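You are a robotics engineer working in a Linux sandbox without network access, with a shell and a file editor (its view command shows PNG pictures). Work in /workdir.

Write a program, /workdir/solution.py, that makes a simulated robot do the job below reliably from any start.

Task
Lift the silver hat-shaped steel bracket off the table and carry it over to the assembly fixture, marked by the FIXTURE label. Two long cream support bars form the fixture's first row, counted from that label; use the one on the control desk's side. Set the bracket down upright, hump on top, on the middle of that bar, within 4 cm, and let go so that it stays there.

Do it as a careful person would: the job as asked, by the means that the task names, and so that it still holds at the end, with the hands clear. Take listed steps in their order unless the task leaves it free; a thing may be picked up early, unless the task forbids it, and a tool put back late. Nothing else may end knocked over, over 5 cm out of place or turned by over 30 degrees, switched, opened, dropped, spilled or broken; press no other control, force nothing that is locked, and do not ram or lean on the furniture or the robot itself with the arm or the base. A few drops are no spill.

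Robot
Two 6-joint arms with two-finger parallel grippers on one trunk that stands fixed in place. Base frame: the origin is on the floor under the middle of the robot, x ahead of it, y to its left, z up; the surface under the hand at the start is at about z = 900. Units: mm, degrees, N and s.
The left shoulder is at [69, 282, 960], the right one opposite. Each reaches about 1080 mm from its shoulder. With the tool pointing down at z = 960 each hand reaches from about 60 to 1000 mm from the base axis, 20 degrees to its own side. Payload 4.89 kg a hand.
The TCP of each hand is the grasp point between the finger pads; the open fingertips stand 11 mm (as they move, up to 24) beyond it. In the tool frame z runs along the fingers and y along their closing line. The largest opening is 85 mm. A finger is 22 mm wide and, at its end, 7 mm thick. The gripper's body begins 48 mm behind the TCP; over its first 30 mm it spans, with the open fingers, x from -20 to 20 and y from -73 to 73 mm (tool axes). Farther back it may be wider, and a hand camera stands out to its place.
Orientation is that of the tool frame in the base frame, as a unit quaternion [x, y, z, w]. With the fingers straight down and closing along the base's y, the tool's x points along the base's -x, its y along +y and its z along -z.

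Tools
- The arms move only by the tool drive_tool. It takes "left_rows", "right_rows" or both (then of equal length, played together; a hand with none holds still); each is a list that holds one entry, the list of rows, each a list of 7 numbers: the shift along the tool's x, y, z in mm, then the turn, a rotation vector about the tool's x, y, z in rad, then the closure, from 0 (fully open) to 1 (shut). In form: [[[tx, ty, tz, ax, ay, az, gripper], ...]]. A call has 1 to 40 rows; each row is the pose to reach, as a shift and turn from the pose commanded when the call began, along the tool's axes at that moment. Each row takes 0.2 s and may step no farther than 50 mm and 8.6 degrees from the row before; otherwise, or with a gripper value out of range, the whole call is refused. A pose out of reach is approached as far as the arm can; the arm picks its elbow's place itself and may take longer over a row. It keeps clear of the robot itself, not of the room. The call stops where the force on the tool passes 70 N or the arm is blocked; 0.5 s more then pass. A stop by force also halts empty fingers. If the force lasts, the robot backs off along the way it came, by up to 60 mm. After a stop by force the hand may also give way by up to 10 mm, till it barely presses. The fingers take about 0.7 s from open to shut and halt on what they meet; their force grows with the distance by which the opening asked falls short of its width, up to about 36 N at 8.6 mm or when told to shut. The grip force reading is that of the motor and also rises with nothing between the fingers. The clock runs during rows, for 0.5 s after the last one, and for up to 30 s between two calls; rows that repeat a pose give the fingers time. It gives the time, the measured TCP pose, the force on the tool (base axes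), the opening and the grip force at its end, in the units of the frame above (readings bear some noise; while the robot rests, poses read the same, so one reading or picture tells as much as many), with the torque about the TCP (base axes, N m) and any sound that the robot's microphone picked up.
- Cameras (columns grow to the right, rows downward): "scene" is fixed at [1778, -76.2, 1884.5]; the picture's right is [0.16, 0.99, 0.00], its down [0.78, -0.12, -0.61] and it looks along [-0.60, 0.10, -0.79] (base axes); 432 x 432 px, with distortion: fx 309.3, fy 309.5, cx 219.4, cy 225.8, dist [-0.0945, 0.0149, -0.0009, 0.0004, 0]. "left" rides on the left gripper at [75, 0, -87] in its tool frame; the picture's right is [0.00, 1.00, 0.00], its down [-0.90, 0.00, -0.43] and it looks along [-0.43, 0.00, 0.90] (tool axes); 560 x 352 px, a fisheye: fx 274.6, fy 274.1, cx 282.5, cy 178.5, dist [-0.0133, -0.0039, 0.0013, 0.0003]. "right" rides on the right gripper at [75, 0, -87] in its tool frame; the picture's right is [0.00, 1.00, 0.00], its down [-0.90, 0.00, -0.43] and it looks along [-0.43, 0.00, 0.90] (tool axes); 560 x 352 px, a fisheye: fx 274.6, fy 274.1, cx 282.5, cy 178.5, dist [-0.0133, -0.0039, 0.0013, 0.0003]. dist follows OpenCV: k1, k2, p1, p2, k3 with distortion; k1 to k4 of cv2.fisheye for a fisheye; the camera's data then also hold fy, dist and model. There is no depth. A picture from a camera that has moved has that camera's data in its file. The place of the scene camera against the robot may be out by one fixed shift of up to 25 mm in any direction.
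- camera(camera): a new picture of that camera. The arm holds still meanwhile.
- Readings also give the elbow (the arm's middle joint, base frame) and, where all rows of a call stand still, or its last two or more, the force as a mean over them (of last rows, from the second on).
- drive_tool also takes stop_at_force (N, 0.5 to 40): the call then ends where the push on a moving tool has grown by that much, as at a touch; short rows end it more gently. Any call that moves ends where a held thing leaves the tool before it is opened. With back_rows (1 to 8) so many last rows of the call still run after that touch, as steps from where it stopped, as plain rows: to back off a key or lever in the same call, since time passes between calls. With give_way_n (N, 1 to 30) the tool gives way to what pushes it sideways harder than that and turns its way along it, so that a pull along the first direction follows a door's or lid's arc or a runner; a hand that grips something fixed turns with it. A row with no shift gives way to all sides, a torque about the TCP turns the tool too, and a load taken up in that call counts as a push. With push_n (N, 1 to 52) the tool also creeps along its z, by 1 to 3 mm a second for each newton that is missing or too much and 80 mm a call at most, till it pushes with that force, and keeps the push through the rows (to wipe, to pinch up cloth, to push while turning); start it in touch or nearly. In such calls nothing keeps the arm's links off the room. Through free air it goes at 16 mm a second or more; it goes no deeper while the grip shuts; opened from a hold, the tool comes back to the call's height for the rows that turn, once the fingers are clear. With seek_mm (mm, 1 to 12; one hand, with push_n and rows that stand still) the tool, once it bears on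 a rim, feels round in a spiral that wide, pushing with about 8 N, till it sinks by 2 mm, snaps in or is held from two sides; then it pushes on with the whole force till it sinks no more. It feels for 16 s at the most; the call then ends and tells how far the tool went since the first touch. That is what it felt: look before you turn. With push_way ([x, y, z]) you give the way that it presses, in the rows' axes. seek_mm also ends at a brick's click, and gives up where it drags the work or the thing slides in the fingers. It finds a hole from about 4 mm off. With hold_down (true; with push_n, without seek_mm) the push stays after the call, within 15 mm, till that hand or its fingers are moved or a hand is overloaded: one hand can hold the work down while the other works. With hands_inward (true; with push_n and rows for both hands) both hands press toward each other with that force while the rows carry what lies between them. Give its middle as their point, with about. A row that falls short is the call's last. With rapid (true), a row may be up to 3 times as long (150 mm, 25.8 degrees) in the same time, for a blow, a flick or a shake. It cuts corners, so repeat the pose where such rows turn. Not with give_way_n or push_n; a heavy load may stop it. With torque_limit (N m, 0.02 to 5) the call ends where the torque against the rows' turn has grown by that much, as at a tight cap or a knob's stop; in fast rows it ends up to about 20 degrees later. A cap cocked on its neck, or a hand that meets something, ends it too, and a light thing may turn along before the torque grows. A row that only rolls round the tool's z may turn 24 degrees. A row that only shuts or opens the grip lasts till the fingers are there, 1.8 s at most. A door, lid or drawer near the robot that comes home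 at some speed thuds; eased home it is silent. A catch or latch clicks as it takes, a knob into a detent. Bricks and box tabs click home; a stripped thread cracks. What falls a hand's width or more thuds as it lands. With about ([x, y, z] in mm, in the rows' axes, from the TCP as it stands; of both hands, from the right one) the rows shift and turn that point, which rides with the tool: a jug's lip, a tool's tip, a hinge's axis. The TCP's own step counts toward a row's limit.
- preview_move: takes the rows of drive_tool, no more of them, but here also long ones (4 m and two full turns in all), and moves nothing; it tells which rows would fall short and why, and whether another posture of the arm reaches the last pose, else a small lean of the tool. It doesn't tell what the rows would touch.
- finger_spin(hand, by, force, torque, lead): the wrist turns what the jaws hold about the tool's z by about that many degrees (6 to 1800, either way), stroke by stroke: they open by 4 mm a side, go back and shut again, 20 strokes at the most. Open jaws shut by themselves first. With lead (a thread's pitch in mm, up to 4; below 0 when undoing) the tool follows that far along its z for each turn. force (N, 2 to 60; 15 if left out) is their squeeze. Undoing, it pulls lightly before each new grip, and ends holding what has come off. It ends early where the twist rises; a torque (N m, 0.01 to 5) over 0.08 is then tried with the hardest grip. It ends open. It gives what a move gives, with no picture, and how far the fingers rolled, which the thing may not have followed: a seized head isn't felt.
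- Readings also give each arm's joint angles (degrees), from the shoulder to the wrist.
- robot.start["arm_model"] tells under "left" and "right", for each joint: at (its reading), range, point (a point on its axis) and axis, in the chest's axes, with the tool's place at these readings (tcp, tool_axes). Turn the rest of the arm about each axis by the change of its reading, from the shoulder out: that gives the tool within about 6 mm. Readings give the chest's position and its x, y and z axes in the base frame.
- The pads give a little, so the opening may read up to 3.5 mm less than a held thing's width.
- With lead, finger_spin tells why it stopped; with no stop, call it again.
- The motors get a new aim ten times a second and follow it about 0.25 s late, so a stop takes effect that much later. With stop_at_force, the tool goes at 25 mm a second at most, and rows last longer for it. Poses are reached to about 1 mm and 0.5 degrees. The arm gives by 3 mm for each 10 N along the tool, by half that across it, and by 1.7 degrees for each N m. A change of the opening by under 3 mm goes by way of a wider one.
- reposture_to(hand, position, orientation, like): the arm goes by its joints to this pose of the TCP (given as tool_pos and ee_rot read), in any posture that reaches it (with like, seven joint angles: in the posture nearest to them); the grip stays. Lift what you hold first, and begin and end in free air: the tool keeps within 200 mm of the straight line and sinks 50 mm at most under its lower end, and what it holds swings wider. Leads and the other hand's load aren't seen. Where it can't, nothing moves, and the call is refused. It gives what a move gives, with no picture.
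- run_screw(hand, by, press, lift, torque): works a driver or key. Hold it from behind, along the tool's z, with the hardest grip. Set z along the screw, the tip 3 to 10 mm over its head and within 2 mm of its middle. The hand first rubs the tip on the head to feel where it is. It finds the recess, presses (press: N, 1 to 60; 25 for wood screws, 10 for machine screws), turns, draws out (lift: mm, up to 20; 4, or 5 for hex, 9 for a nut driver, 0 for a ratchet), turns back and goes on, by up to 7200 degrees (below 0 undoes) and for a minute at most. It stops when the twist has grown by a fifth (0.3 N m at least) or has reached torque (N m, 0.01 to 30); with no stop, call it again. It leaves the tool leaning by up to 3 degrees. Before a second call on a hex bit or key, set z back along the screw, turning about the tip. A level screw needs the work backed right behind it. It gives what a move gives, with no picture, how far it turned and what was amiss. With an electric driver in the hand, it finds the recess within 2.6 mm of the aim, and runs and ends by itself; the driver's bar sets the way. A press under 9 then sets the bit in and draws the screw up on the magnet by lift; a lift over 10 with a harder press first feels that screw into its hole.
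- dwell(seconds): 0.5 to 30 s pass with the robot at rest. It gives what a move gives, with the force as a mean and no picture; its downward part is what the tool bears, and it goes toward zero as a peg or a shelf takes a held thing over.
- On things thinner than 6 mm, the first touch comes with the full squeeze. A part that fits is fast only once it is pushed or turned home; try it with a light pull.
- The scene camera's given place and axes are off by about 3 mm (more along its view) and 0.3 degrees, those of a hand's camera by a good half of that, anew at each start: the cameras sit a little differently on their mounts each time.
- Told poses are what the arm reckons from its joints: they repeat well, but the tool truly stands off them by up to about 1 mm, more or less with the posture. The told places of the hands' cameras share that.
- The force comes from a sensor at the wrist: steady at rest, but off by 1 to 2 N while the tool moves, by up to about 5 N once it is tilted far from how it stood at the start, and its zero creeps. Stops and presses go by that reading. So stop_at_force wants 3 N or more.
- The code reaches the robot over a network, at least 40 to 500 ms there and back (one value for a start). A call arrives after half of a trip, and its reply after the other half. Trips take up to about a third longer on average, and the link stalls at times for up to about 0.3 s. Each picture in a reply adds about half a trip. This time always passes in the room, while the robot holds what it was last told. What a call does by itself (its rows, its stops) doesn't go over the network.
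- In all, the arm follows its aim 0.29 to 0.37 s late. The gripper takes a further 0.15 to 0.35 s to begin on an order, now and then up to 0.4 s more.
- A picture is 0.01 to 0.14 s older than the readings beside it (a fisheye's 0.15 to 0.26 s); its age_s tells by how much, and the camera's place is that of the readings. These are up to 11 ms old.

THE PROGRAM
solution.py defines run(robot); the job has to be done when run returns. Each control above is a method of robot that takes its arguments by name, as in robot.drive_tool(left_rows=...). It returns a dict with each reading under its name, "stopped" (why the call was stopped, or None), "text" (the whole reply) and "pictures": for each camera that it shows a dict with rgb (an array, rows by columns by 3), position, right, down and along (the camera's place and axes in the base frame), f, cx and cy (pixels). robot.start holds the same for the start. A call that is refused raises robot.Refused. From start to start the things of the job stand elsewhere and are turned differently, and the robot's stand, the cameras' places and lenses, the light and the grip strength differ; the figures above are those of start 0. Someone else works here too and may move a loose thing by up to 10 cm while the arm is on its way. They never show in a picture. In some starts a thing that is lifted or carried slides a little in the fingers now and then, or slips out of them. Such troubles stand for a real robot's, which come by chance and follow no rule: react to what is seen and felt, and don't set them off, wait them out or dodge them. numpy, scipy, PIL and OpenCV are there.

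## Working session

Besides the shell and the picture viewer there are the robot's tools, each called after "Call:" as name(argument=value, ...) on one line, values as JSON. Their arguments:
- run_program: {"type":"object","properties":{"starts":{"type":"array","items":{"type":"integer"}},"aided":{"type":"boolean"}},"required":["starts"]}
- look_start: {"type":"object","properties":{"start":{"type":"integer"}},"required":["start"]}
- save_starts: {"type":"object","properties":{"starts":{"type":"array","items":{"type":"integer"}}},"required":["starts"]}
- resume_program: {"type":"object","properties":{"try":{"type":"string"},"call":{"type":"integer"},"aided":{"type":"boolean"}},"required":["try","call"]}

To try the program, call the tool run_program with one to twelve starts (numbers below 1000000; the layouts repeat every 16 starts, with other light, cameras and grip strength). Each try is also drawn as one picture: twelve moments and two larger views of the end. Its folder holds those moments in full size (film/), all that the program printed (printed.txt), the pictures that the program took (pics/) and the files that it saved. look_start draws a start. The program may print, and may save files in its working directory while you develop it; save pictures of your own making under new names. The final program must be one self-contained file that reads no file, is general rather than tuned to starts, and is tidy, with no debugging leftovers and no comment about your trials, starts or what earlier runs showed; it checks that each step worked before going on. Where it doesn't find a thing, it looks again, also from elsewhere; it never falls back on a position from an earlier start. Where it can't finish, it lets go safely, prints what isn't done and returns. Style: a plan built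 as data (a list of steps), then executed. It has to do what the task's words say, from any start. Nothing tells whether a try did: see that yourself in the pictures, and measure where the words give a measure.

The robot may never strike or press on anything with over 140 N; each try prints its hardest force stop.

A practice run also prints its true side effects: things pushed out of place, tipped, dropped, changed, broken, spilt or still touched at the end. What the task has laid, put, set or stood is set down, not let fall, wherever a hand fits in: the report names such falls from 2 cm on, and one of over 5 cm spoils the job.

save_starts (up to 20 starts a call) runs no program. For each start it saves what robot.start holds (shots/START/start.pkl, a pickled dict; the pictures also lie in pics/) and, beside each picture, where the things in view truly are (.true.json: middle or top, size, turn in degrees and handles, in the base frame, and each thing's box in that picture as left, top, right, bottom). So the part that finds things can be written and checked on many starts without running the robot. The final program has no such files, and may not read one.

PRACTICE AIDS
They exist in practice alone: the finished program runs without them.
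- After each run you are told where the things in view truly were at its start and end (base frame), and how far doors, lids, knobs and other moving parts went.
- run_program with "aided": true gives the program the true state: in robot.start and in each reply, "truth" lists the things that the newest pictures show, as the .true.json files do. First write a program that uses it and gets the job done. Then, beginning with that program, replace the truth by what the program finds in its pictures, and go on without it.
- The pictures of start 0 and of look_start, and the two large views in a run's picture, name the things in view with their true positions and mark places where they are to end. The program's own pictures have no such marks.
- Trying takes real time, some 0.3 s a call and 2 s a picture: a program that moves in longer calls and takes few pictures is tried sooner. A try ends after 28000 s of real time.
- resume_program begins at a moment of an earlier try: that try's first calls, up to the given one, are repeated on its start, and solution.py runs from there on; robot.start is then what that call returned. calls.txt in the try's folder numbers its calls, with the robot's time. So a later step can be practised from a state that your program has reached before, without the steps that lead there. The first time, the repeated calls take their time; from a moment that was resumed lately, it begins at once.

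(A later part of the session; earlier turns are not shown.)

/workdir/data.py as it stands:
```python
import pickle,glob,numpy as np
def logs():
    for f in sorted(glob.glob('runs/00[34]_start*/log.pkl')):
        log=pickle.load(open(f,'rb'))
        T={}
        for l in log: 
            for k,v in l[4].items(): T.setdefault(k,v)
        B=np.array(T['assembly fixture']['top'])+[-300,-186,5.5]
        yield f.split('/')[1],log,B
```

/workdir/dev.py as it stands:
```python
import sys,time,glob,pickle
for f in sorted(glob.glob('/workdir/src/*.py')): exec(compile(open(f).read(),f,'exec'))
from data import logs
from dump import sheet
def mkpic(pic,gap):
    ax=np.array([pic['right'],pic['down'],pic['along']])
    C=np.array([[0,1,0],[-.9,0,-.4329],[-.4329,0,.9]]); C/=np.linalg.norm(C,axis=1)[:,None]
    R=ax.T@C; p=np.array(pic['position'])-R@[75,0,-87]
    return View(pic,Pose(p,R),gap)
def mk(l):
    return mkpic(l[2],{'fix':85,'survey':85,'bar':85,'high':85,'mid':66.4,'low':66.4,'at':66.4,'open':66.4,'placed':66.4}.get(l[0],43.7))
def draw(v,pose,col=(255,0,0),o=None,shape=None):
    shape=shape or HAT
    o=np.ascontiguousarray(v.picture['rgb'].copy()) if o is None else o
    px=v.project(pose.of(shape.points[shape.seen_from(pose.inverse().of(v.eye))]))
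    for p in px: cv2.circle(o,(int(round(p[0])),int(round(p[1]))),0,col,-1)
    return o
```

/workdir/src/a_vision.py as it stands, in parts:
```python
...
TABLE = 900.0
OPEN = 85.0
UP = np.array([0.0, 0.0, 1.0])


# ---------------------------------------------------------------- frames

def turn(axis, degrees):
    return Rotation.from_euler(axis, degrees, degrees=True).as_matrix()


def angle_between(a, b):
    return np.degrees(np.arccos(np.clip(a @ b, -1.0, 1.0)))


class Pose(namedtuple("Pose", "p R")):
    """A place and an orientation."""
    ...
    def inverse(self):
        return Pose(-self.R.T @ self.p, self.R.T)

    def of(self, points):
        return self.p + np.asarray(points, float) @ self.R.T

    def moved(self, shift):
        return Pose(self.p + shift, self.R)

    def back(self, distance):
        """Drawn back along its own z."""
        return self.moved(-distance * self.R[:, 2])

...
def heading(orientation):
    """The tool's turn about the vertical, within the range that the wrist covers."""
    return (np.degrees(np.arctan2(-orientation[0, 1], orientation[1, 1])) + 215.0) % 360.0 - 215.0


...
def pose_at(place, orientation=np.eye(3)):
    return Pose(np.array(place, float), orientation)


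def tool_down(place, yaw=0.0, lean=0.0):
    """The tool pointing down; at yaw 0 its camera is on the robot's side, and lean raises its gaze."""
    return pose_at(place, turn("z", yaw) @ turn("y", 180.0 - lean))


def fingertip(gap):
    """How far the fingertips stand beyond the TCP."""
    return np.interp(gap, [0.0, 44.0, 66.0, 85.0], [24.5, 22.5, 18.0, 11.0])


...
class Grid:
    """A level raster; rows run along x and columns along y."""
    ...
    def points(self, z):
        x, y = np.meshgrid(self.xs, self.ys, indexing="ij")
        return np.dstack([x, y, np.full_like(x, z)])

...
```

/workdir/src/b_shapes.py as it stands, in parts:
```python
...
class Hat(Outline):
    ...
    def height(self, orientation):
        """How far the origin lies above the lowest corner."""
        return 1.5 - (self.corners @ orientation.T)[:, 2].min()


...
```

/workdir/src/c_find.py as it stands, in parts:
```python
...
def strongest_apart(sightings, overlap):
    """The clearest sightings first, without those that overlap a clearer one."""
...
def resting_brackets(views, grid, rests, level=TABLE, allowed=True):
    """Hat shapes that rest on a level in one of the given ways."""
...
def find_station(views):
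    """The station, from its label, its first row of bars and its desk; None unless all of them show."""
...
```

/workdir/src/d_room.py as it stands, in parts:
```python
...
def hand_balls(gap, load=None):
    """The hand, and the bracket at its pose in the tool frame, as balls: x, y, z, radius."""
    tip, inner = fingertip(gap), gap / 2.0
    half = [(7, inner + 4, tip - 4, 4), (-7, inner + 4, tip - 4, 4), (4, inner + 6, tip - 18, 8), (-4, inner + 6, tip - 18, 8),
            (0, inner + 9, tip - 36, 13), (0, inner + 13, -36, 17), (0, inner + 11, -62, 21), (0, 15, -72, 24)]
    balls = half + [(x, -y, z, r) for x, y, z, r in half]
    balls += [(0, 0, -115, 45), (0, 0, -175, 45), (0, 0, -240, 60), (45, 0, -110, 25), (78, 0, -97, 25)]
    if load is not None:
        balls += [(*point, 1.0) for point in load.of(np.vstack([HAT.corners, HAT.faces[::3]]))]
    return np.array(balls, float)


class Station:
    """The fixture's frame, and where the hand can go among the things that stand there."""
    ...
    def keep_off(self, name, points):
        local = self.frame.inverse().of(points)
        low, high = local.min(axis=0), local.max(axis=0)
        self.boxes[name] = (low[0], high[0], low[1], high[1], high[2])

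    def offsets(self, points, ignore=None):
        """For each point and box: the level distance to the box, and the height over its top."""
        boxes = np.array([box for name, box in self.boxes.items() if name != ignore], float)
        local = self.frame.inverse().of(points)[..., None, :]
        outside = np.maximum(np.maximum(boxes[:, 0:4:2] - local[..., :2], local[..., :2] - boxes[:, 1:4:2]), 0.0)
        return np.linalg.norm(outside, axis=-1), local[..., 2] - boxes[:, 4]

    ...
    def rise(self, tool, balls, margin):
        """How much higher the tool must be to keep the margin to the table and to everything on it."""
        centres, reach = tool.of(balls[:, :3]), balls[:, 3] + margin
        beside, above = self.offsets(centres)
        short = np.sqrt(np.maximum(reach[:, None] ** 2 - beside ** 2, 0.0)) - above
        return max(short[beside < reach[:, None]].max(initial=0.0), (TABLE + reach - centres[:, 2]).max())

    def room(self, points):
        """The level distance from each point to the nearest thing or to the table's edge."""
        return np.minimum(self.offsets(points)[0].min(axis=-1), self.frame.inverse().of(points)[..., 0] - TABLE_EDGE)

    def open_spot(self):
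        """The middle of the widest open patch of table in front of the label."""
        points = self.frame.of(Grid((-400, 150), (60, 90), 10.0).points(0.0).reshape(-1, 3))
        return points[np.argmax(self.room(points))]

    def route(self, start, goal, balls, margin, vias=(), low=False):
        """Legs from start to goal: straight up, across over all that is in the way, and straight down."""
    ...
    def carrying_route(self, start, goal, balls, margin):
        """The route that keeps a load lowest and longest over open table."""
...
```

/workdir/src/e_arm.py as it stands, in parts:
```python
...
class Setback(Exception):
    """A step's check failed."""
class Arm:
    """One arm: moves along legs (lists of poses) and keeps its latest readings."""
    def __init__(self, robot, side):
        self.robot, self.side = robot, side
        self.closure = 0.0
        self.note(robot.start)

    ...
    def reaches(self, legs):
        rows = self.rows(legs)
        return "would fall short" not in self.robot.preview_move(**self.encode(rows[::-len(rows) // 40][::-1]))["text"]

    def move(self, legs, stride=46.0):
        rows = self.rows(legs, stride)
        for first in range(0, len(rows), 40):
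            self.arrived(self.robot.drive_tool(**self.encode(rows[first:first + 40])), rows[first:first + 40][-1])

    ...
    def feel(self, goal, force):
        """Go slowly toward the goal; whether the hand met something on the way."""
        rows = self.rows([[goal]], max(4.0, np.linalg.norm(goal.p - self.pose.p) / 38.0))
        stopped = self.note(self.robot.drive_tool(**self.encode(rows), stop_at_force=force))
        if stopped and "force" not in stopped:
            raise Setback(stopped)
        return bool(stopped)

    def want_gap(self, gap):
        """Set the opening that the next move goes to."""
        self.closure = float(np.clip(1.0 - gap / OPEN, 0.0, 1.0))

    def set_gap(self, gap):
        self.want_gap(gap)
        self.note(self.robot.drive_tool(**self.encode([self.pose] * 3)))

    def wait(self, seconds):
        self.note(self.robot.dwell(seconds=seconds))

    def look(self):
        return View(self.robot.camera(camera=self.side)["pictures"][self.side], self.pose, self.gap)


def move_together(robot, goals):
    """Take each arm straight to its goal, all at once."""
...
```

```bash
cd /workdir && cat > src/f_moves.py <<'E'


# ---------------------------------------------------------------- choosing a move

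Grasp = namedtuple("Grasp", "pose width opening cost")
Move = namedtuple("Move", "grasp goal normal onto_bar")

# Tool orientations (yaw, lean) for putting the bracket down on open table; the leaning ones keep the wrist high.
PUT_DOWN = ((-90, 0), (-90, -25), (-90, -50), (90, 0), (90, 25), (90, 45), (90, 60))


def all_grasps():
    """Ways to take the bracket, as tool poses in its frame: across its width, or by the hump's two walls."""
    grasps = []
    for flip in (turn("z", 0), turn("z", 180)):
        for spare, price in ((22.0, 0.0), (12.0, 12.0)):
            for lean in range(-180, 180, 15):
                for x, z in ((0.0, 10.3), *Hat.PROFILE[1:5]):
                    tool = pose_at((x, 0.0, z), flip @ turn("y", 180 - lean)).back(4.7)
                    grasps.append(Grasp(tool, Hat.WIDTH, Hat.WIDTH + spare, price + abs(x) / 4.0))
            for lean in (-105, -90, -75, -60, 60, 75, 90, 105):
                tool = pose_at((0, 0, 0), turn("z", 90) @ flip @ turn("y", 180 - lean)).back(15.0)
                lowest = tool.of([(x, 0.0, z) for x in (-11, 11) for z in (-15.0, fingertip(48.0))])[:, 2].min()
                grasps.append(Grasp(tool.moved((-2.0 - lowest) * UP), 48.0, 52.0 + spare, price + 10.0))
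    return grasps


GRASPS = all_grasps()


def fitting_grasps(station, bracket):
    """The grasps for which the hand has room, each lifted clear of the table and priced by how awkward it is."""
    for grasp in GRASPS:
        tool = bracket @ grasp.pose
        lean = angle_between(-tool.R[:, 2], UP)
        if lean > (65.0 if tool.R[1, 2] > 0.9 * np.linalg.norm(tool.R[:2, 2]) else 40.0):
            continue
        tips = tool.of([(x, y * grasp.width / 2.0, fingertip(grasp.width)) for x in (-11, 11) for y in (-1.3, 1.3)])
        lift = max(0.0, TABLE + 3.0 - tips[:, 2].min())
        tool = tool.moved(lift * UP)
        balls = hand_balls(grasp.opening)
        camera_height = tool.of(balls[-1, :3])[2] - balls[-1, 3] - TABLE
        clearance = min(camera_height, *(station.clearance(tool.back(way), balls) for way in (0.0, 30.0, 60.0, HOVER)))
        if lift < 7.0 and clearance > 0.0:
            yield grasp._replace(pose=bracket.inverse() @ tool, cost=grasp.cost + lift + lean / 3.0 + 4.0 * max(0.0, 10.0 - clearance))


def possible_moves(station, bracket, bar):
    """Moves in order of merit: onto the bar, else upright onto open table, else laid ready there for turning over."""
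    spot, ranked = station.open_spot(), []
    for grasp in fitting_grasps(station, bracket):
        held, start = grasp.pose.inverse(), heading((bracket @ grasp.pose).R)
        if held.R[2, 2] < -0.99 and abs(grasp.pose.p[0]) < 3.0:
            seats = (bar @ pose_at((0, 0, 0), turn("z", yaw)) @ RESTS["upright"] @ grasp.pose for yaw in (0, 180))
            goal = max(seats, key=lambda tool: tool.R[:, 0] @ station.frame.R[:, 1])
            ranked.append((grasp.cost + abs(heading(goal.R) - start) / 20.0, Move(grasp, goal, bar.R[:, 2], True)))
        for yaw, lean in PUT_DOWN:
            lying = tool_down(spot, yaw, lean).R @ held.R
            goal = Pose(spot + HAT.height(lying) * UP, lying) @ grasp.pose
            tilt = angle_between(lying[:, 2], UP)
            if tilt < (66.0 if grasp.width == Hat.WIDTH else 46.0):
                merit = 200.0 + tilt / 2.0
            elif tilt > 160.0:
                merit = 400.0 + 180.0 - tilt
            else:
                continue
            if (goal.of(hand_balls(grasp.opening)[-1, :3])[2] > TABLE + 32.0
                    and goal.of([(x, 0.0, fingertip(grasp.width)) for x in (-11, 11)])[:, 2].min() > TABLE + 1.0):
                ranked.append((merit + grasp.cost + abs(lean) / 4.0 + abs(yaw - start) / 20.0, Move(grasp, goal, UP, False)))
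    return [move for _, move in sorted(ranked, key=lambda pair: pair[0])]
E
cat > src/g_job.py <<'E'


# ---------------------------------------------------------------- the job

# Pairs of poses (left, right) from which both hands survey the station; each round adds two pairs.
SURVEYS = (
    ((tool_down((560, 220, 1240), 0, 20), tool_down((560, -160, 1240), 0, 20)),
     (tool_down((300, 220, 1220)), tool_down((300, -200, 1220)))),
    ((tool_down((500, 280, 1300), 0, 15), tool_down((500, -80, 1300), 0, 15)),
     (tool_down((400, 150, 1220)), tool_down((380, -280, 1220)))),
)
RIGHT_PARK = tool_down((570, -300, 1570), 0, 60)
# Where the left hand looks when it searches the whole table, in the station's frame.
SWEEPS = (((-420, 200), (-420, -40), (-260, 60)), ((-340, -180), (-470, 80), (-330, 240)))
SURE, FAINT, SILVER = 0.4, 0.2, 0.7


class Job:
    """What is known so far, and the steps that change it."""

    def __init__(self, robot):
        self.robot = robot
        self.hand, self.idle = Arm(robot, "left"), Arm(robot, "right")
        self.station = self.bar = self.bracket = self.move = self.last_place = None
        self.survey = []
        self.holding = False

    # ---- helpers

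    def way_to(self, goal):
        balls = hand_balls(max(self.hand.gap, OPEN * (1.0 - self.hand.closure)))
        return self.station.route(self.hand.pose, goal, balls, 20.0)

    def look_at(self, place, yaw, height=220.0):
        """A picture of the place from a clear and reachable pose at this yaw, or None."""
        inward = (self.hand.base - place) * (1, 1, 0)
        for nearer in (0.0, 50.0, 100.0, 150.0):
            tool = tool_down((*place[:2], TABLE + height), yaw)
            tool = tool.moved(45.0 * tool.R[:, 0] + nearer * inward / np.linalg.norm(inward))
            if self.station.rise(tool, hand_balls(OPEN), 20.0) <= 0.0 and self.hand.reaches(legs := self.way_to(tool)):
                self.hand.move(legs)
                return self.hand.look()
        return None

    def look_from(self, stations):
        views = [self.look_at(*where) for where in stations]
        return [view for view in views if view is not None]

    def silver_among(self, sightings):
        """The sightings of the silver bracket; a clear one of the black bracket becomes a thing to keep off."""
        silver = []
        for sighting in strongest_apart(sightings, HAT.overlap):
            if sighting.shade > SILVER or sighting.pose.R[2, 2] < 0.9:
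                silver.append(sighting)
            elif sighting.score > SURE and abs(sighting.pose.p[2] - TABLE - Hat.HEIGHT / 2.0) < 5.0:
                self.station.keep_off("black bracket", sighting.pose.of(HAT.corners))
        return silver

    def on_table(self, views, grid, rests):
        allowed = self.station.room(grid.points(TABLE), "black bracket") > 5.0
        return resting_brackets(views, grid, rests, TABLE, allowed)

    def likely_places(self):
        """Where the bracket was last, then whatever looks like it in wide views of the table."""
        if self.last_place is not None:
            yield self.last_place
        grid = Grid(self.station.frame.of((-330, 30, 0)), (240, 420))
        for sweep in (None, *SWEEPS):
            if sweep is None:
                views, self.survey = self.survey, []
            else:
                views = self.look_from((self.station.frame.of((x, y, 0)), 0, 270.0) for x, y in sweep)
            if views:
                sightings = self.silver_among(self.on_table(views, grid, ["upright"] if sweep is None else RESTS))
                yield from (s.pose.p for s in sightings[:3] if s.score > FAINT)

    def inspect(self, place):
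        """The silver bracket near the place, as seen from three sides, or None."""
        yaws = sorted((45, -30, -105), key=lambda yaw: yaw * np.sign(heading(self.hand.pose.R) + 30.0), reverse=True)
        views = self.look_from((place, yaw) for yaw in yaws)
        if not views:
            return None
        sightings = self.on_table(views, Grid(place, 190), RESTS)
        if np.linalg.norm((place - self.bar.p)[:2]) < 150.0:
            sightings += resting_brackets(views, Grid(self.bar.p, 110), RESTS, self.bar.p[2])
        silver = self.silver_among(sightings)
        return silver[0].pose if silver and silver[0].score > SURE else None

    def follow_bracket(self, leeway):
        """Look again; the bracket must still be where it was."""
        level = abs(self.bracket.R[2]).max() > 0.999
        sighting = sight_bracket([self.hand.look()], self.bracket, (2, 2, 1.5, 0, 0, 1.5) if level else (2, 2, 1.5, 1, 1, 1.5))
        if sighting.score < 0.3 or np.linalg.norm((sighting.pose.p - self.bracket.p)[:2]) > leeway:
            raise Setback("the bracket is no longer where it was")
        self.bracket = Pose(np.append(sighting.pose.p[:2], self.bracket.p[2]), sighting.pose.R)

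    def check_hold(self):
        if abs(self.hand.gap - self.move.grasp.width) > 5.0:
            raise Setback("the bracket is not held as it should be")

    def loaded_balls(self):
        return hand_balls(self.hand.gap, self.move.grasp.pose.inverse())

    # ---- steps

    def find_fixture(self):
        views = []
        for pairs in SURVEYS:
            for left, right in pairs:
                move_together(self.robot, {self.hand: left, self.idle: right})
                views += [self.hand.look(), self.idle.look()]
            self.station, self.survey = find_station(views), views[-2:]
            if self.station:
                return
        raise Setback("the label, the first row of bars and the desk were not all seen")

    def park_right_hand(self):
        self.idle.move([[RIGHT_PARK]])

    def measure_bar(self):
        place = self.station.frame.of((0, 0, BAR_HEIGHT))
        views = self.look_from(((place + (-30, 0, 0), 0), (place + (-30, 20, 0), -90)))
        guess = Pose(place, self.station.frame.R @ turn("z", 90))
        bar, score = BAR_TOP.fit(views, guess, (2.5, 2.5, 1.5, 3, 0, 0))
        if score < 0.5 or angle_between(bar.R[:, 2], UP) > 10.0:
            raise Setback("the bar does not show clearly from near by")
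        self.bar = bar
        self.station.frame = self.station.frame.moved((bar.p - place) * (1, 1, 0))

    def find_bracket(self):
        self.hand.want_gap(OPEN)
        for place in self.likely_places():
            self.bracket = self.inspect(place)
            if self.bracket:
                self.last_place = self.bracket.p
                return
        raise Setback("the silver bracket was not seen")

    def reach_bracket(self):
        for self.move in possible_moves(self.station, self.bracket, self.bar)[:30]:
            tool = self.bracket @ self.move.grasp.pose
            self.hand.want_gap(self.move.grasp.opening)
            legs = self.way_to(tool.back(HOVER))
            if self.hand.reaches([*legs, [tool]]):
                break
        else:
            raise Setback("the hand has no room to take the bracket where it lies")
        self.hand.move(legs)
        self.follow_bracket(9.0)
        self.hand.move([[(self.bracket @ self.move.grasp.pose).back(36.0)]], 20.0)
        self.follow_bracket(5.0)
        if self.hand.feel(tool := self.bracket @ self.move.grasp.pose, 5.0) and np.linalg.norm(tool.p - self.hand.pose.p) > 6.0:
            raise Setback("the fingers met something beside the bracket")
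        self.follow_bracket(5.0)

    def grip(self):
        self.hand.set_gap(0.0)
        self.holding = True
        self.check_hold()

    def lift(self):
        self.hand.move([[self.hand.pose.moved(CARRY_MARGIN * UP)]])
        self.check_hold()

    def carry(self):
        over_goal = self.move.goal.moved(LAST_STRETCH * self.move.normal)
        self.hand.move(self.station.carrying_route(self.hand.pose, over_goal, self.loaded_balls(), CARRY_MARGIN))
        self.check_hold()

    def set_down(self):
        if not self.hand.feel(self.move.goal.moved(-14.0 * self.move.normal), 4.0):
            raise Setback("nothing took the bracket's weight")
        self.check_hold()

    def let_go(self):
        self.hand.set_gap(self.move.grasp.opening)
        self.holding = False
        self.last_place = (self.move.goal @ self.move.grasp.pose.inverse()).p
        if self.hand.gap < self.move.grasp.width + 5.0:
            raise Setback("the fingers did not open")
        self.hand.move([[self.hand.pose.back(45.0)]], 25.0)

    def check_result(self):
        if not self.move.onto_bar:
            raise Setback("the bracket was first laid on open table")
        views = [self.hand.look()]
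        self.hand.want_gap(OPEN)
        views += self.look_from([(self.bar.p + (-30, 0, 0), -45)])
        sighting = sight_bracket(views, self.bar @ RESTS["upright"], FREE_SPREAD)
        seat = self.bar.inverse() @ sighting.pose
        along, across, _ = seat.p
        if sighting.score < SURE or abs(along) > 20.0 or abs(across) > 8.0 or seat.R[2, 2] < 0.98 or abs(seat.R[0, 0]) < 0.94:
            raise Setback("the bracket does not sit on the middle of the bar")
        print(f"The bracket stands upright on the bar, {np.hypot(along, across):.0f} mm from its middle.")

    def withdraw(self):
        self.hand.move(self.way_to(tool_down(self.station.frame.of((-260, 130, 280)), -45)))

    # ---- after a setback

    def free_hand(self):
        """Bring the hand back to a safe state: empty, and off the work."""
        if self.holding:
            self.hand.wait(0.6)
            if self.hand.gap > 8.0:
                self.put_aside()
            self.last_place = self.hand.pose.of((0.0, 0.0, 15.0))
            self.holding = False
        if self.station and self.hand.pose.p[2] < TABLE + 160.0:
            self.hand.move([[self.hand.pose.back(45.0)]], 25.0)

    def put_aside(self):
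        """Lower what the fingers hold onto open table, by touch, and open them."""
        over_spot = Pose(self.station.open_spot() + 90.0 * UP, self.hand.pose.R)
        self.hand.move(self.station.carrying_route(self.hand.pose, over_spot, self.loaded_balls(), 2.0 * CARRY_MARGIN))
        self.hand.feel(over_spot.moved(-70.0 * UP), 4.0)
        self.hand.set_gap(OPEN)


Step = namedtuple("Step", "name act on_setback")
FIND_FIXTURE, FIND_BRACKET, WITHDRAW = "find the fixture", "find the silver bracket", "take the hand clear"
PLAN = [
    Step(FIND_FIXTURE, Job.find_fixture, FIND_FIXTURE),
    Step("park the right hand", Job.park_right_hand, FIND_FIXTURE),
    Step("measure the bar on the desk's side", Job.measure_bar, FIND_FIXTURE),
    Step(FIND_BRACKET, Job.find_bracket, FIND_BRACKET),
    Step("reach for the bracket", Job.reach_bracket, FIND_BRACKET),
    Step("grip the bracket", Job.grip, FIND_BRACKET),
    Step("lift the bracket", Job.lift, FIND_BRACKET),
    Step("carry the bracket", Job.carry, FIND_BRACKET),
    Step("set the bracket down", Job.set_down, FIND_BRACKET),
    Step("let go", Job.let_go, FIND_BRACKET),
    Step("check that it stays on the middle of the bar", Job.check_result, FIND_BRACKET),
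    Step(WITHDRAW, Job.withdraw, WITHDRAW),
]
PATIENCE = {FIND_FIXTURE: 2, FIND_BRACKET: 20, WITHDRAW: 1}


def attempt(robot, act, job):
    """Run one action; the reason why it failed, or None."""
    try:
        act(job)
    except (Setback, robot.Refused) as reason:
        return str(reason)
    return None


def run(robot):
    job, patience = Job(robot), dict(PATIENCE)
    names = [step.name for step in PLAN]
    index = 0
    while index < len(PLAN):
        step = PLAN[index]
        reason = attempt(robot, step.act, job)
        if reason is None:
            index += 1
            continue
        print(f"{step.name}: {reason}")
        for _ in range(3):
            if attempt(robot, Job.free_hand, job) is None:
                break
        index = names.index(step.on_setback)
        patience[step.on_setback] -= 1
        if patience[step.on_setback] < 0:
            if job.station:
                attempt(robot, Job.withdraw, job)
            print("Not done: " + "; ".join(names[index:]) + ".")
            return
    print("Done.")
E
python - <<'E'
import re
s=open('/workdir/src/a_vision.py').read()
s=s.replace("OPEN = 85.0\n","OPEN = 85.0\nHOVER = 95.0\nCARRY_MARGIN = 22.0\nLAST_STRETCH = 12.0\n")
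open('/workdir/src/a_vision.py','w').write(s)
s=open('/workdir/src/d_room.py').read()
s=s.replace("(0, 0, -240, 60)","(0, 0, -255, 100)")
s=s.replace('''    def room(self, points):''','''    def room(self, points, ignore=None):''').replace("np.minimum(self.offsets(points)[0]","np.minimum(self.offsets(points, ignore)[0]")
open('/workdir/src/d_room.py','w').write(s)
s=open('/workdir/src/e_arm.py').read()
s=s.replace('''        self.closure = 0.0
''','''        self.base = np.add(robot.start["chest position"], robot.start["arm_model"][side]["point"][0])
        self.closure = 0.0
''')
s=s.replace('''        rows = self.rows(legs)
        return "would''','''        """Whether the arm can follow the legs, without its shoulder housing swinging out over the table."""
        rows = self.rows(legs)
        ahead, aside, _ = np.transpose([row.back(242.0).p - self.base for row in rows])
        outward = np.arctan2(aside * np.sign(self.base[1]), ahead) + np.arcsin(134.0 / np.maximum(np.hypot(ahead, aside), 134.0))
        if np.degrees(outward.max()) > 14.0:
            return False
        return "would''')
open('/workdir/src/e_arm.py','w').write(s)
E
cat > harness.py <<'E'


# ======== practice harness (not part of the final program)
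import pickle, time as _time
HARNESS = @OPTS@
_run = run
class _Spy:
    def __init__(self, robot):
        self.r = robot; self.start = robot.start; self.Refused = robot.Refused; self.T = {}; self.log = []; self.clock = 0
        self.full = open('full.txt', 'w'); self.step = ''; self.job = None; self.drops = 0; self.upd(robot.start)
        self.rng = np.random.default_rng(int(abs(robot.start['left_tool_pos'][0] * 10 + robot.start['pictures']['left']['rgb'].sum())) + HARNESS.get('seed', 0))
    def upd(self, r):
        for t in r.get('truth', []): self.T[t['name']] = t
        self.clock = r.get('clock', self.clock); return r
    def b(self):
        t = self.T.get('silver hat bracket'); return '' if not t else f"B {t['centre']} {t['yaw']} {t['tilt']}"
    def say(self, *a): print(*a, file=self.full, flush=True)
    def show(self, what, r):
        self.say(r['clock'], self.step[:12], what, r['left_tool_pos'], 'gap', r['left_finger_gap'], 'F', r['left_wrist_force'], 'J', [round(j) for j in r['left_joint angles']], (r['stopped'] or '')[:70], r.get('heard') or '', self.b())
        if r['stopped'] and ('blocked' in r['stopped'] or ('force' in r['stopped'] and 'asked' not in r['stopped'])): print('!!', self.clock, r['stopped'][:120])
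    def drive_tool(self, **k):
        if self.step.startswith('carry') and self.drops < HARNESS.get('drops', 0) and self.job.move.onto_bar:
            self.drops += 1; rows = k['left_rows'][0]; lo, hi = HARNESS.get('where', (0, 1))
            at = len(rows) - 1 - int(self.rng.integers(lo, hi + 1))
            for row in rows[max(at, 0):]: row[6] = 0.42
            k['left_rows'] = [rows[:max(at, 0) + 3]]
            r = self.upd(self.r.drive_tool(**k)); self.show('TESTDROP', r)
            r = self.upd(self.r.drive_tool(left_rows=[[[0, 0, 0, 0, 0, 0, 0.42]] * 2 + [[0, 0, -15, 0, 0, 0, 0.42], [0, 0, -30, 0, 0, 0, 1.0]]])); r['stopped'] = 'test drop'; return r
        r = self.upd(self.r.drive_tool(**k)); self.show('n%d' % len((k.get('left_rows') or k['right_rows'])[0]) + ('g' if 'stop_at_force' in k else ''), r); return r
    def dwell(self, **k): r = self.upd(self.r.dwell(**k)); self.show('dwell', r); return r
    def preview_move(self, **k):
        r = self.r.preview_move(**k)
        if 'would fall short' in r['text']: self.say('   preview', r['text'][:150])
        return r
    def camera(self, camera):
        r = self.upd(self.r.camera(camera=camera)); arm = self.job.hand if camera == 'left' else self.job.idle
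        self.log.append(dict(step=self.step, pic=r['pictures'][camera], tool=tuple(arm.pose), gap=arm.gap, truth=dict(self.T), clock=self.clock, bar=self.job.bar and tuple(self.job.bar)))
        self.say('   pic', len(self.log) - 1, self.b()); return r
def run(robot):
    global attempt, sight_bracket
    spy = _Spy(robot); plain = attempt; names = {s.act: s.name for s in PLAN}
    def attempt(rb, act, job):
        spy.job = job; spy.step = names.get(act, 'free hand'); t0 = _time.process_time()
        reason = plain(rb, act, job); spy.say('==', spy.step, '->', reason, 'cpu %.1f' % (_time.process_time() - t0))
        if act is Job.find_bracket and reason is None:
            p = job.bracket; line = f'found {np.round(p.p).astype(int)} rel {np.round(p.p - job.bar.p)[:2].astype(int)} yaw {p.yaw:.0f} tilt {angle_between(p.R[:, 2], UP):.0f} | {spy.b()}'; spy.say(line)
            if HARNESS.get('loud'): print(line)
        if act is Job.reach_bracket and job.move: spy.say('move', job.move.onto_bar, np.round(job.move.grasp.pose.p), np.round(job.move.grasp.pose.R[:, 2], 2), job.move.grasp[1:], np.round(job.move.goal.p), np.round(job.move.goal.R[:, 2], 2))
        return reason
    silver = Job.silver_among
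    def silver_among(job, sightings):
        spy.say('   seen', ' | '.join(f'{np.round(s.pose.p).astype(int)} t{angle_between(s.pose.R[:, 2], UP):.0f} {s.score:.2f}/{s.shade:.2f}' for s in strongest_apart(sightings, HAT.overlap)[:4])); return silver(job, sightings)
    Job.silver_among = silver_among
    follow = Job.follow_bracket
    def follow_bracket(job, leeway):
        global sight_bracket
        keep = sight_bracket
        def sight_bracket(v, g, sp):
            s = keep(v, g, sp); spy.say('   follow', np.round(s.pose.p, 1), 'shift', np.round(s.pose.p - g.p, 1), '%.2f/%.2f' % (s.score, s.shade)); return s
        try: follow(job, leeway)
        finally: sight_bracket = keep
    Job.follow_bracket = follow_bracket
    for k, v in HARNESS.get('patience', {}).items(): PATIENCE[k] = v
    try: _run(spy)
    finally: pickle.dump(spy.log, open('views.pkl', 'wb'))
E
cat > build.py <<'E'
import glob,sys
s=''.join(open(f).read() for f in sorted(glob.glob('/workdir/src/*.py')))
if len(sys.argv)>1: s+=open('/workdir/harness.py').read().replace('@OPTS@',sys.argv[1])
open('/workdir/solution.py','w').write(s)
E
cat > t_mv.py <<'E'
from dev import *
st=Station(np.array([720,-56,975.]),0); bar=pose_at((720,-56,975.5),turn('x',-4.5)@turn('z',90))
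def desc(m,b):
    t=b@m.grasp.pose
    return f'bar={m.onto_bar} tcp={np.round(t.p)} head={heading(t.R):.0f} z={np.round(t.R[:,2],2)} w={m.grasp.width} o={m.grasp.opening} c={m.grasp.cost:.0f} goal={np.round(m.goal.p)} head={heading(m.goal.R):.0f} z={np.round(m.goal.R[:,2],2)} tilt={angle_between((m.goal@m.grasp.pose.inverse()).R[:,2],UP):.0f}'
for rest,x,y,yaw in [('upright',408,-255,76),('upright',411,-134,-75),('upright',414,7,149),('upright',205,-54,-138),('on its side',350,100,20),('on its side',350,100,200),('upside down',350,100,20),('upside down',320,110,90),('upright',640,60,30),('on its side',640,60,30),('upside down',660,-120,100)]:
    b=pose_at((x,y,900),turn('z',yaw))@RESTS[rest]; t0=time.time()
    ms=possible_moves(st,b,bar); print(rest,x,y,yaw,len(ms),'%.2fs'%(time.time()-t0))
    if not ms: continue
    m=ms[0]; print('   ',desc(m,b)); t0=time.time()
    legs=st.carrying_route((b@m.grasp.pose).moved(22*UP),m.goal.moved(12*m.normal),hand_balls(44,m.grasp.pose.inverse()),22)
    print('    %.2fs'%(time.time()-t0),' '.join('%d,%d,%d'%tuple(p.p-[720,-56,0]) for p in legs[1][::5]+legs[1][-1:]))
E
python t_mv.py
```

```text
upright 408 -255 76 196 0.06s
    bar=True tcp=[ 408. -255.  926.] head=-104 z=[-0. -0. -1.] w=44.0 o=66.0 c=0 goal=[ 720.  -54. 1001.] head=-90 z=[-0.   -0.08 -1.  ] tilt=5
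    0.05s -312,-199,1019 -292,-157,991 -244,-144,987 -197,-131,992 -150,-118,1025 -107,-97,1074 -71,-64,1117 -35,-30,1082 0,2,1033 0,2,1033
upright 411 -134 -75 85 0.05s
    bar=False tcp=[ 406. -114.  926.] head=-75 z=[ 0. -0. -1.] w=44.0 o=56.0 c=43 goal=[340.  85. 925.] head=-90 z=[ 0. -0. -1.] tilt=0
    0.04s -314,-57,968 -330,-10,946 -345,36,946 -361,84,946 -376,131,946 -380,140,946
upright 414 7 149 266 0.05s
    bar=True tcp=[414.   7. 926.] head=-31 z=[ 0. -0. -1.] w=44.0 o=66.0 c=0 goal=[ 720.  -54. 1001.] head=-90 z=[-0.   -0.08 -1.  ] tilt=5
    0.04s -306,63,948 -294,110,948 -260,126,948 -211,121,948 -162,115,953 -113,110,977 -77,78,1026 -42,44,1024 -7,9,1030 0,2,1029
upright 205 -54 -138 356 0.05s
    bar=True tcp=[205. -54. 926.] head=-138 z=[-0. -0. -1.] w=44.0 o=66.0 c=0 goal=[ 720.  -54. 1001.] head=-90 z=[-0.   -0.08 -1.  ] tilt=5
    0.05s -515,2,948 -475,-27,948 -436,-57,948 -396,-86,948 -357,-116,948 -318,-146,948 -274,-152,972 -227,-139,991 -179,-126,990 -132,-113,1040 -93,-84,1089 -57,-51,1112 -21,-17,1063 0,2,1033
on its side 350 100 20 16 0.01s
    bar=False tcp=[356.  83. 935.] head=-70 z=[-0.17  0.47 -0.87] w=48.0 o=74.0 c=20 goal=[340.  56. 937.] head=90 z=[ 0.    0.71 -0.71] tilt=15
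    0.05s -363,138,957 -365,136,961 -366,133,963 -368,130,965 -370,128,966 -371,125,967 -373,122,966 -375,120,965 -376,117,964 -378,114,961 -380,112,958 -380,112,958
on its side 350 100 200 16 0.01s
    bar=False tcp=[344. 117. 935.] head=-70 z=[ 0.17 -0.47 -0.87] w=48.0 o=74.0 c=20 goal=[340.  54. 934.] head=-90 z=[-0.    0.77 -0.64] tilt=10
    0.04s -376,173,957 -377,160,964 -377,148,967 -378,135,966 -379,122,962 -380,110,955 -380,110,955
upside down 350 100 20 82 0.04s
    bar=False tcp=[325.  91. 926.] head=-160 z=[-0. -0. -1.] w=44.0 o=66.0 c=8 goal=[340.  38. 926.] head=-90 z=[ 0. -0. -1.] tilt=180
    0.05s -394,147,947 -391,134,947 -388,122,947 -384,110,947 -381,98,947 -380,93,947
upside down 320 110 90 112 0.06s
    bar=False tcp=[320.  80. 924.] head=-90 z=[ 0.    0.87 -0.5 ] w=44.0 o=66.0 c=28 goal=[340.  38. 965.] head=90 z=[ 0.    0.87 -0.5 ] tilt=60
    0.05s -400,135,946 -398,131,955 -396,128,963 -394,124,970 -392,120,977 -390,116,986 -389,112,993 -387,108,997 -385,105,998 -383,101,997 -381,97,992 -380,93,986 -380,93,986
upright 640 60 30 182 0.05s
    bar=True tcp=[640.  60. 926.] head=30 z=[ 0.  0. -1.] w=44.0 o=66.0 c=0 goal=[ 720.  -54. 1001.] head=-90 z=[-0.   -0.08 -1.  ] tilt=5
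    0.05s -80,116,1042 -69,100,1041 -58,85,1035 -47,70,1025 -36,54,1025 -25,39,1025 -15,24,1028 -4,9,1030 0,2,1029
on its side 640 60 30 0 0.01s
upside down 660 -120 100 0 0.04s
```

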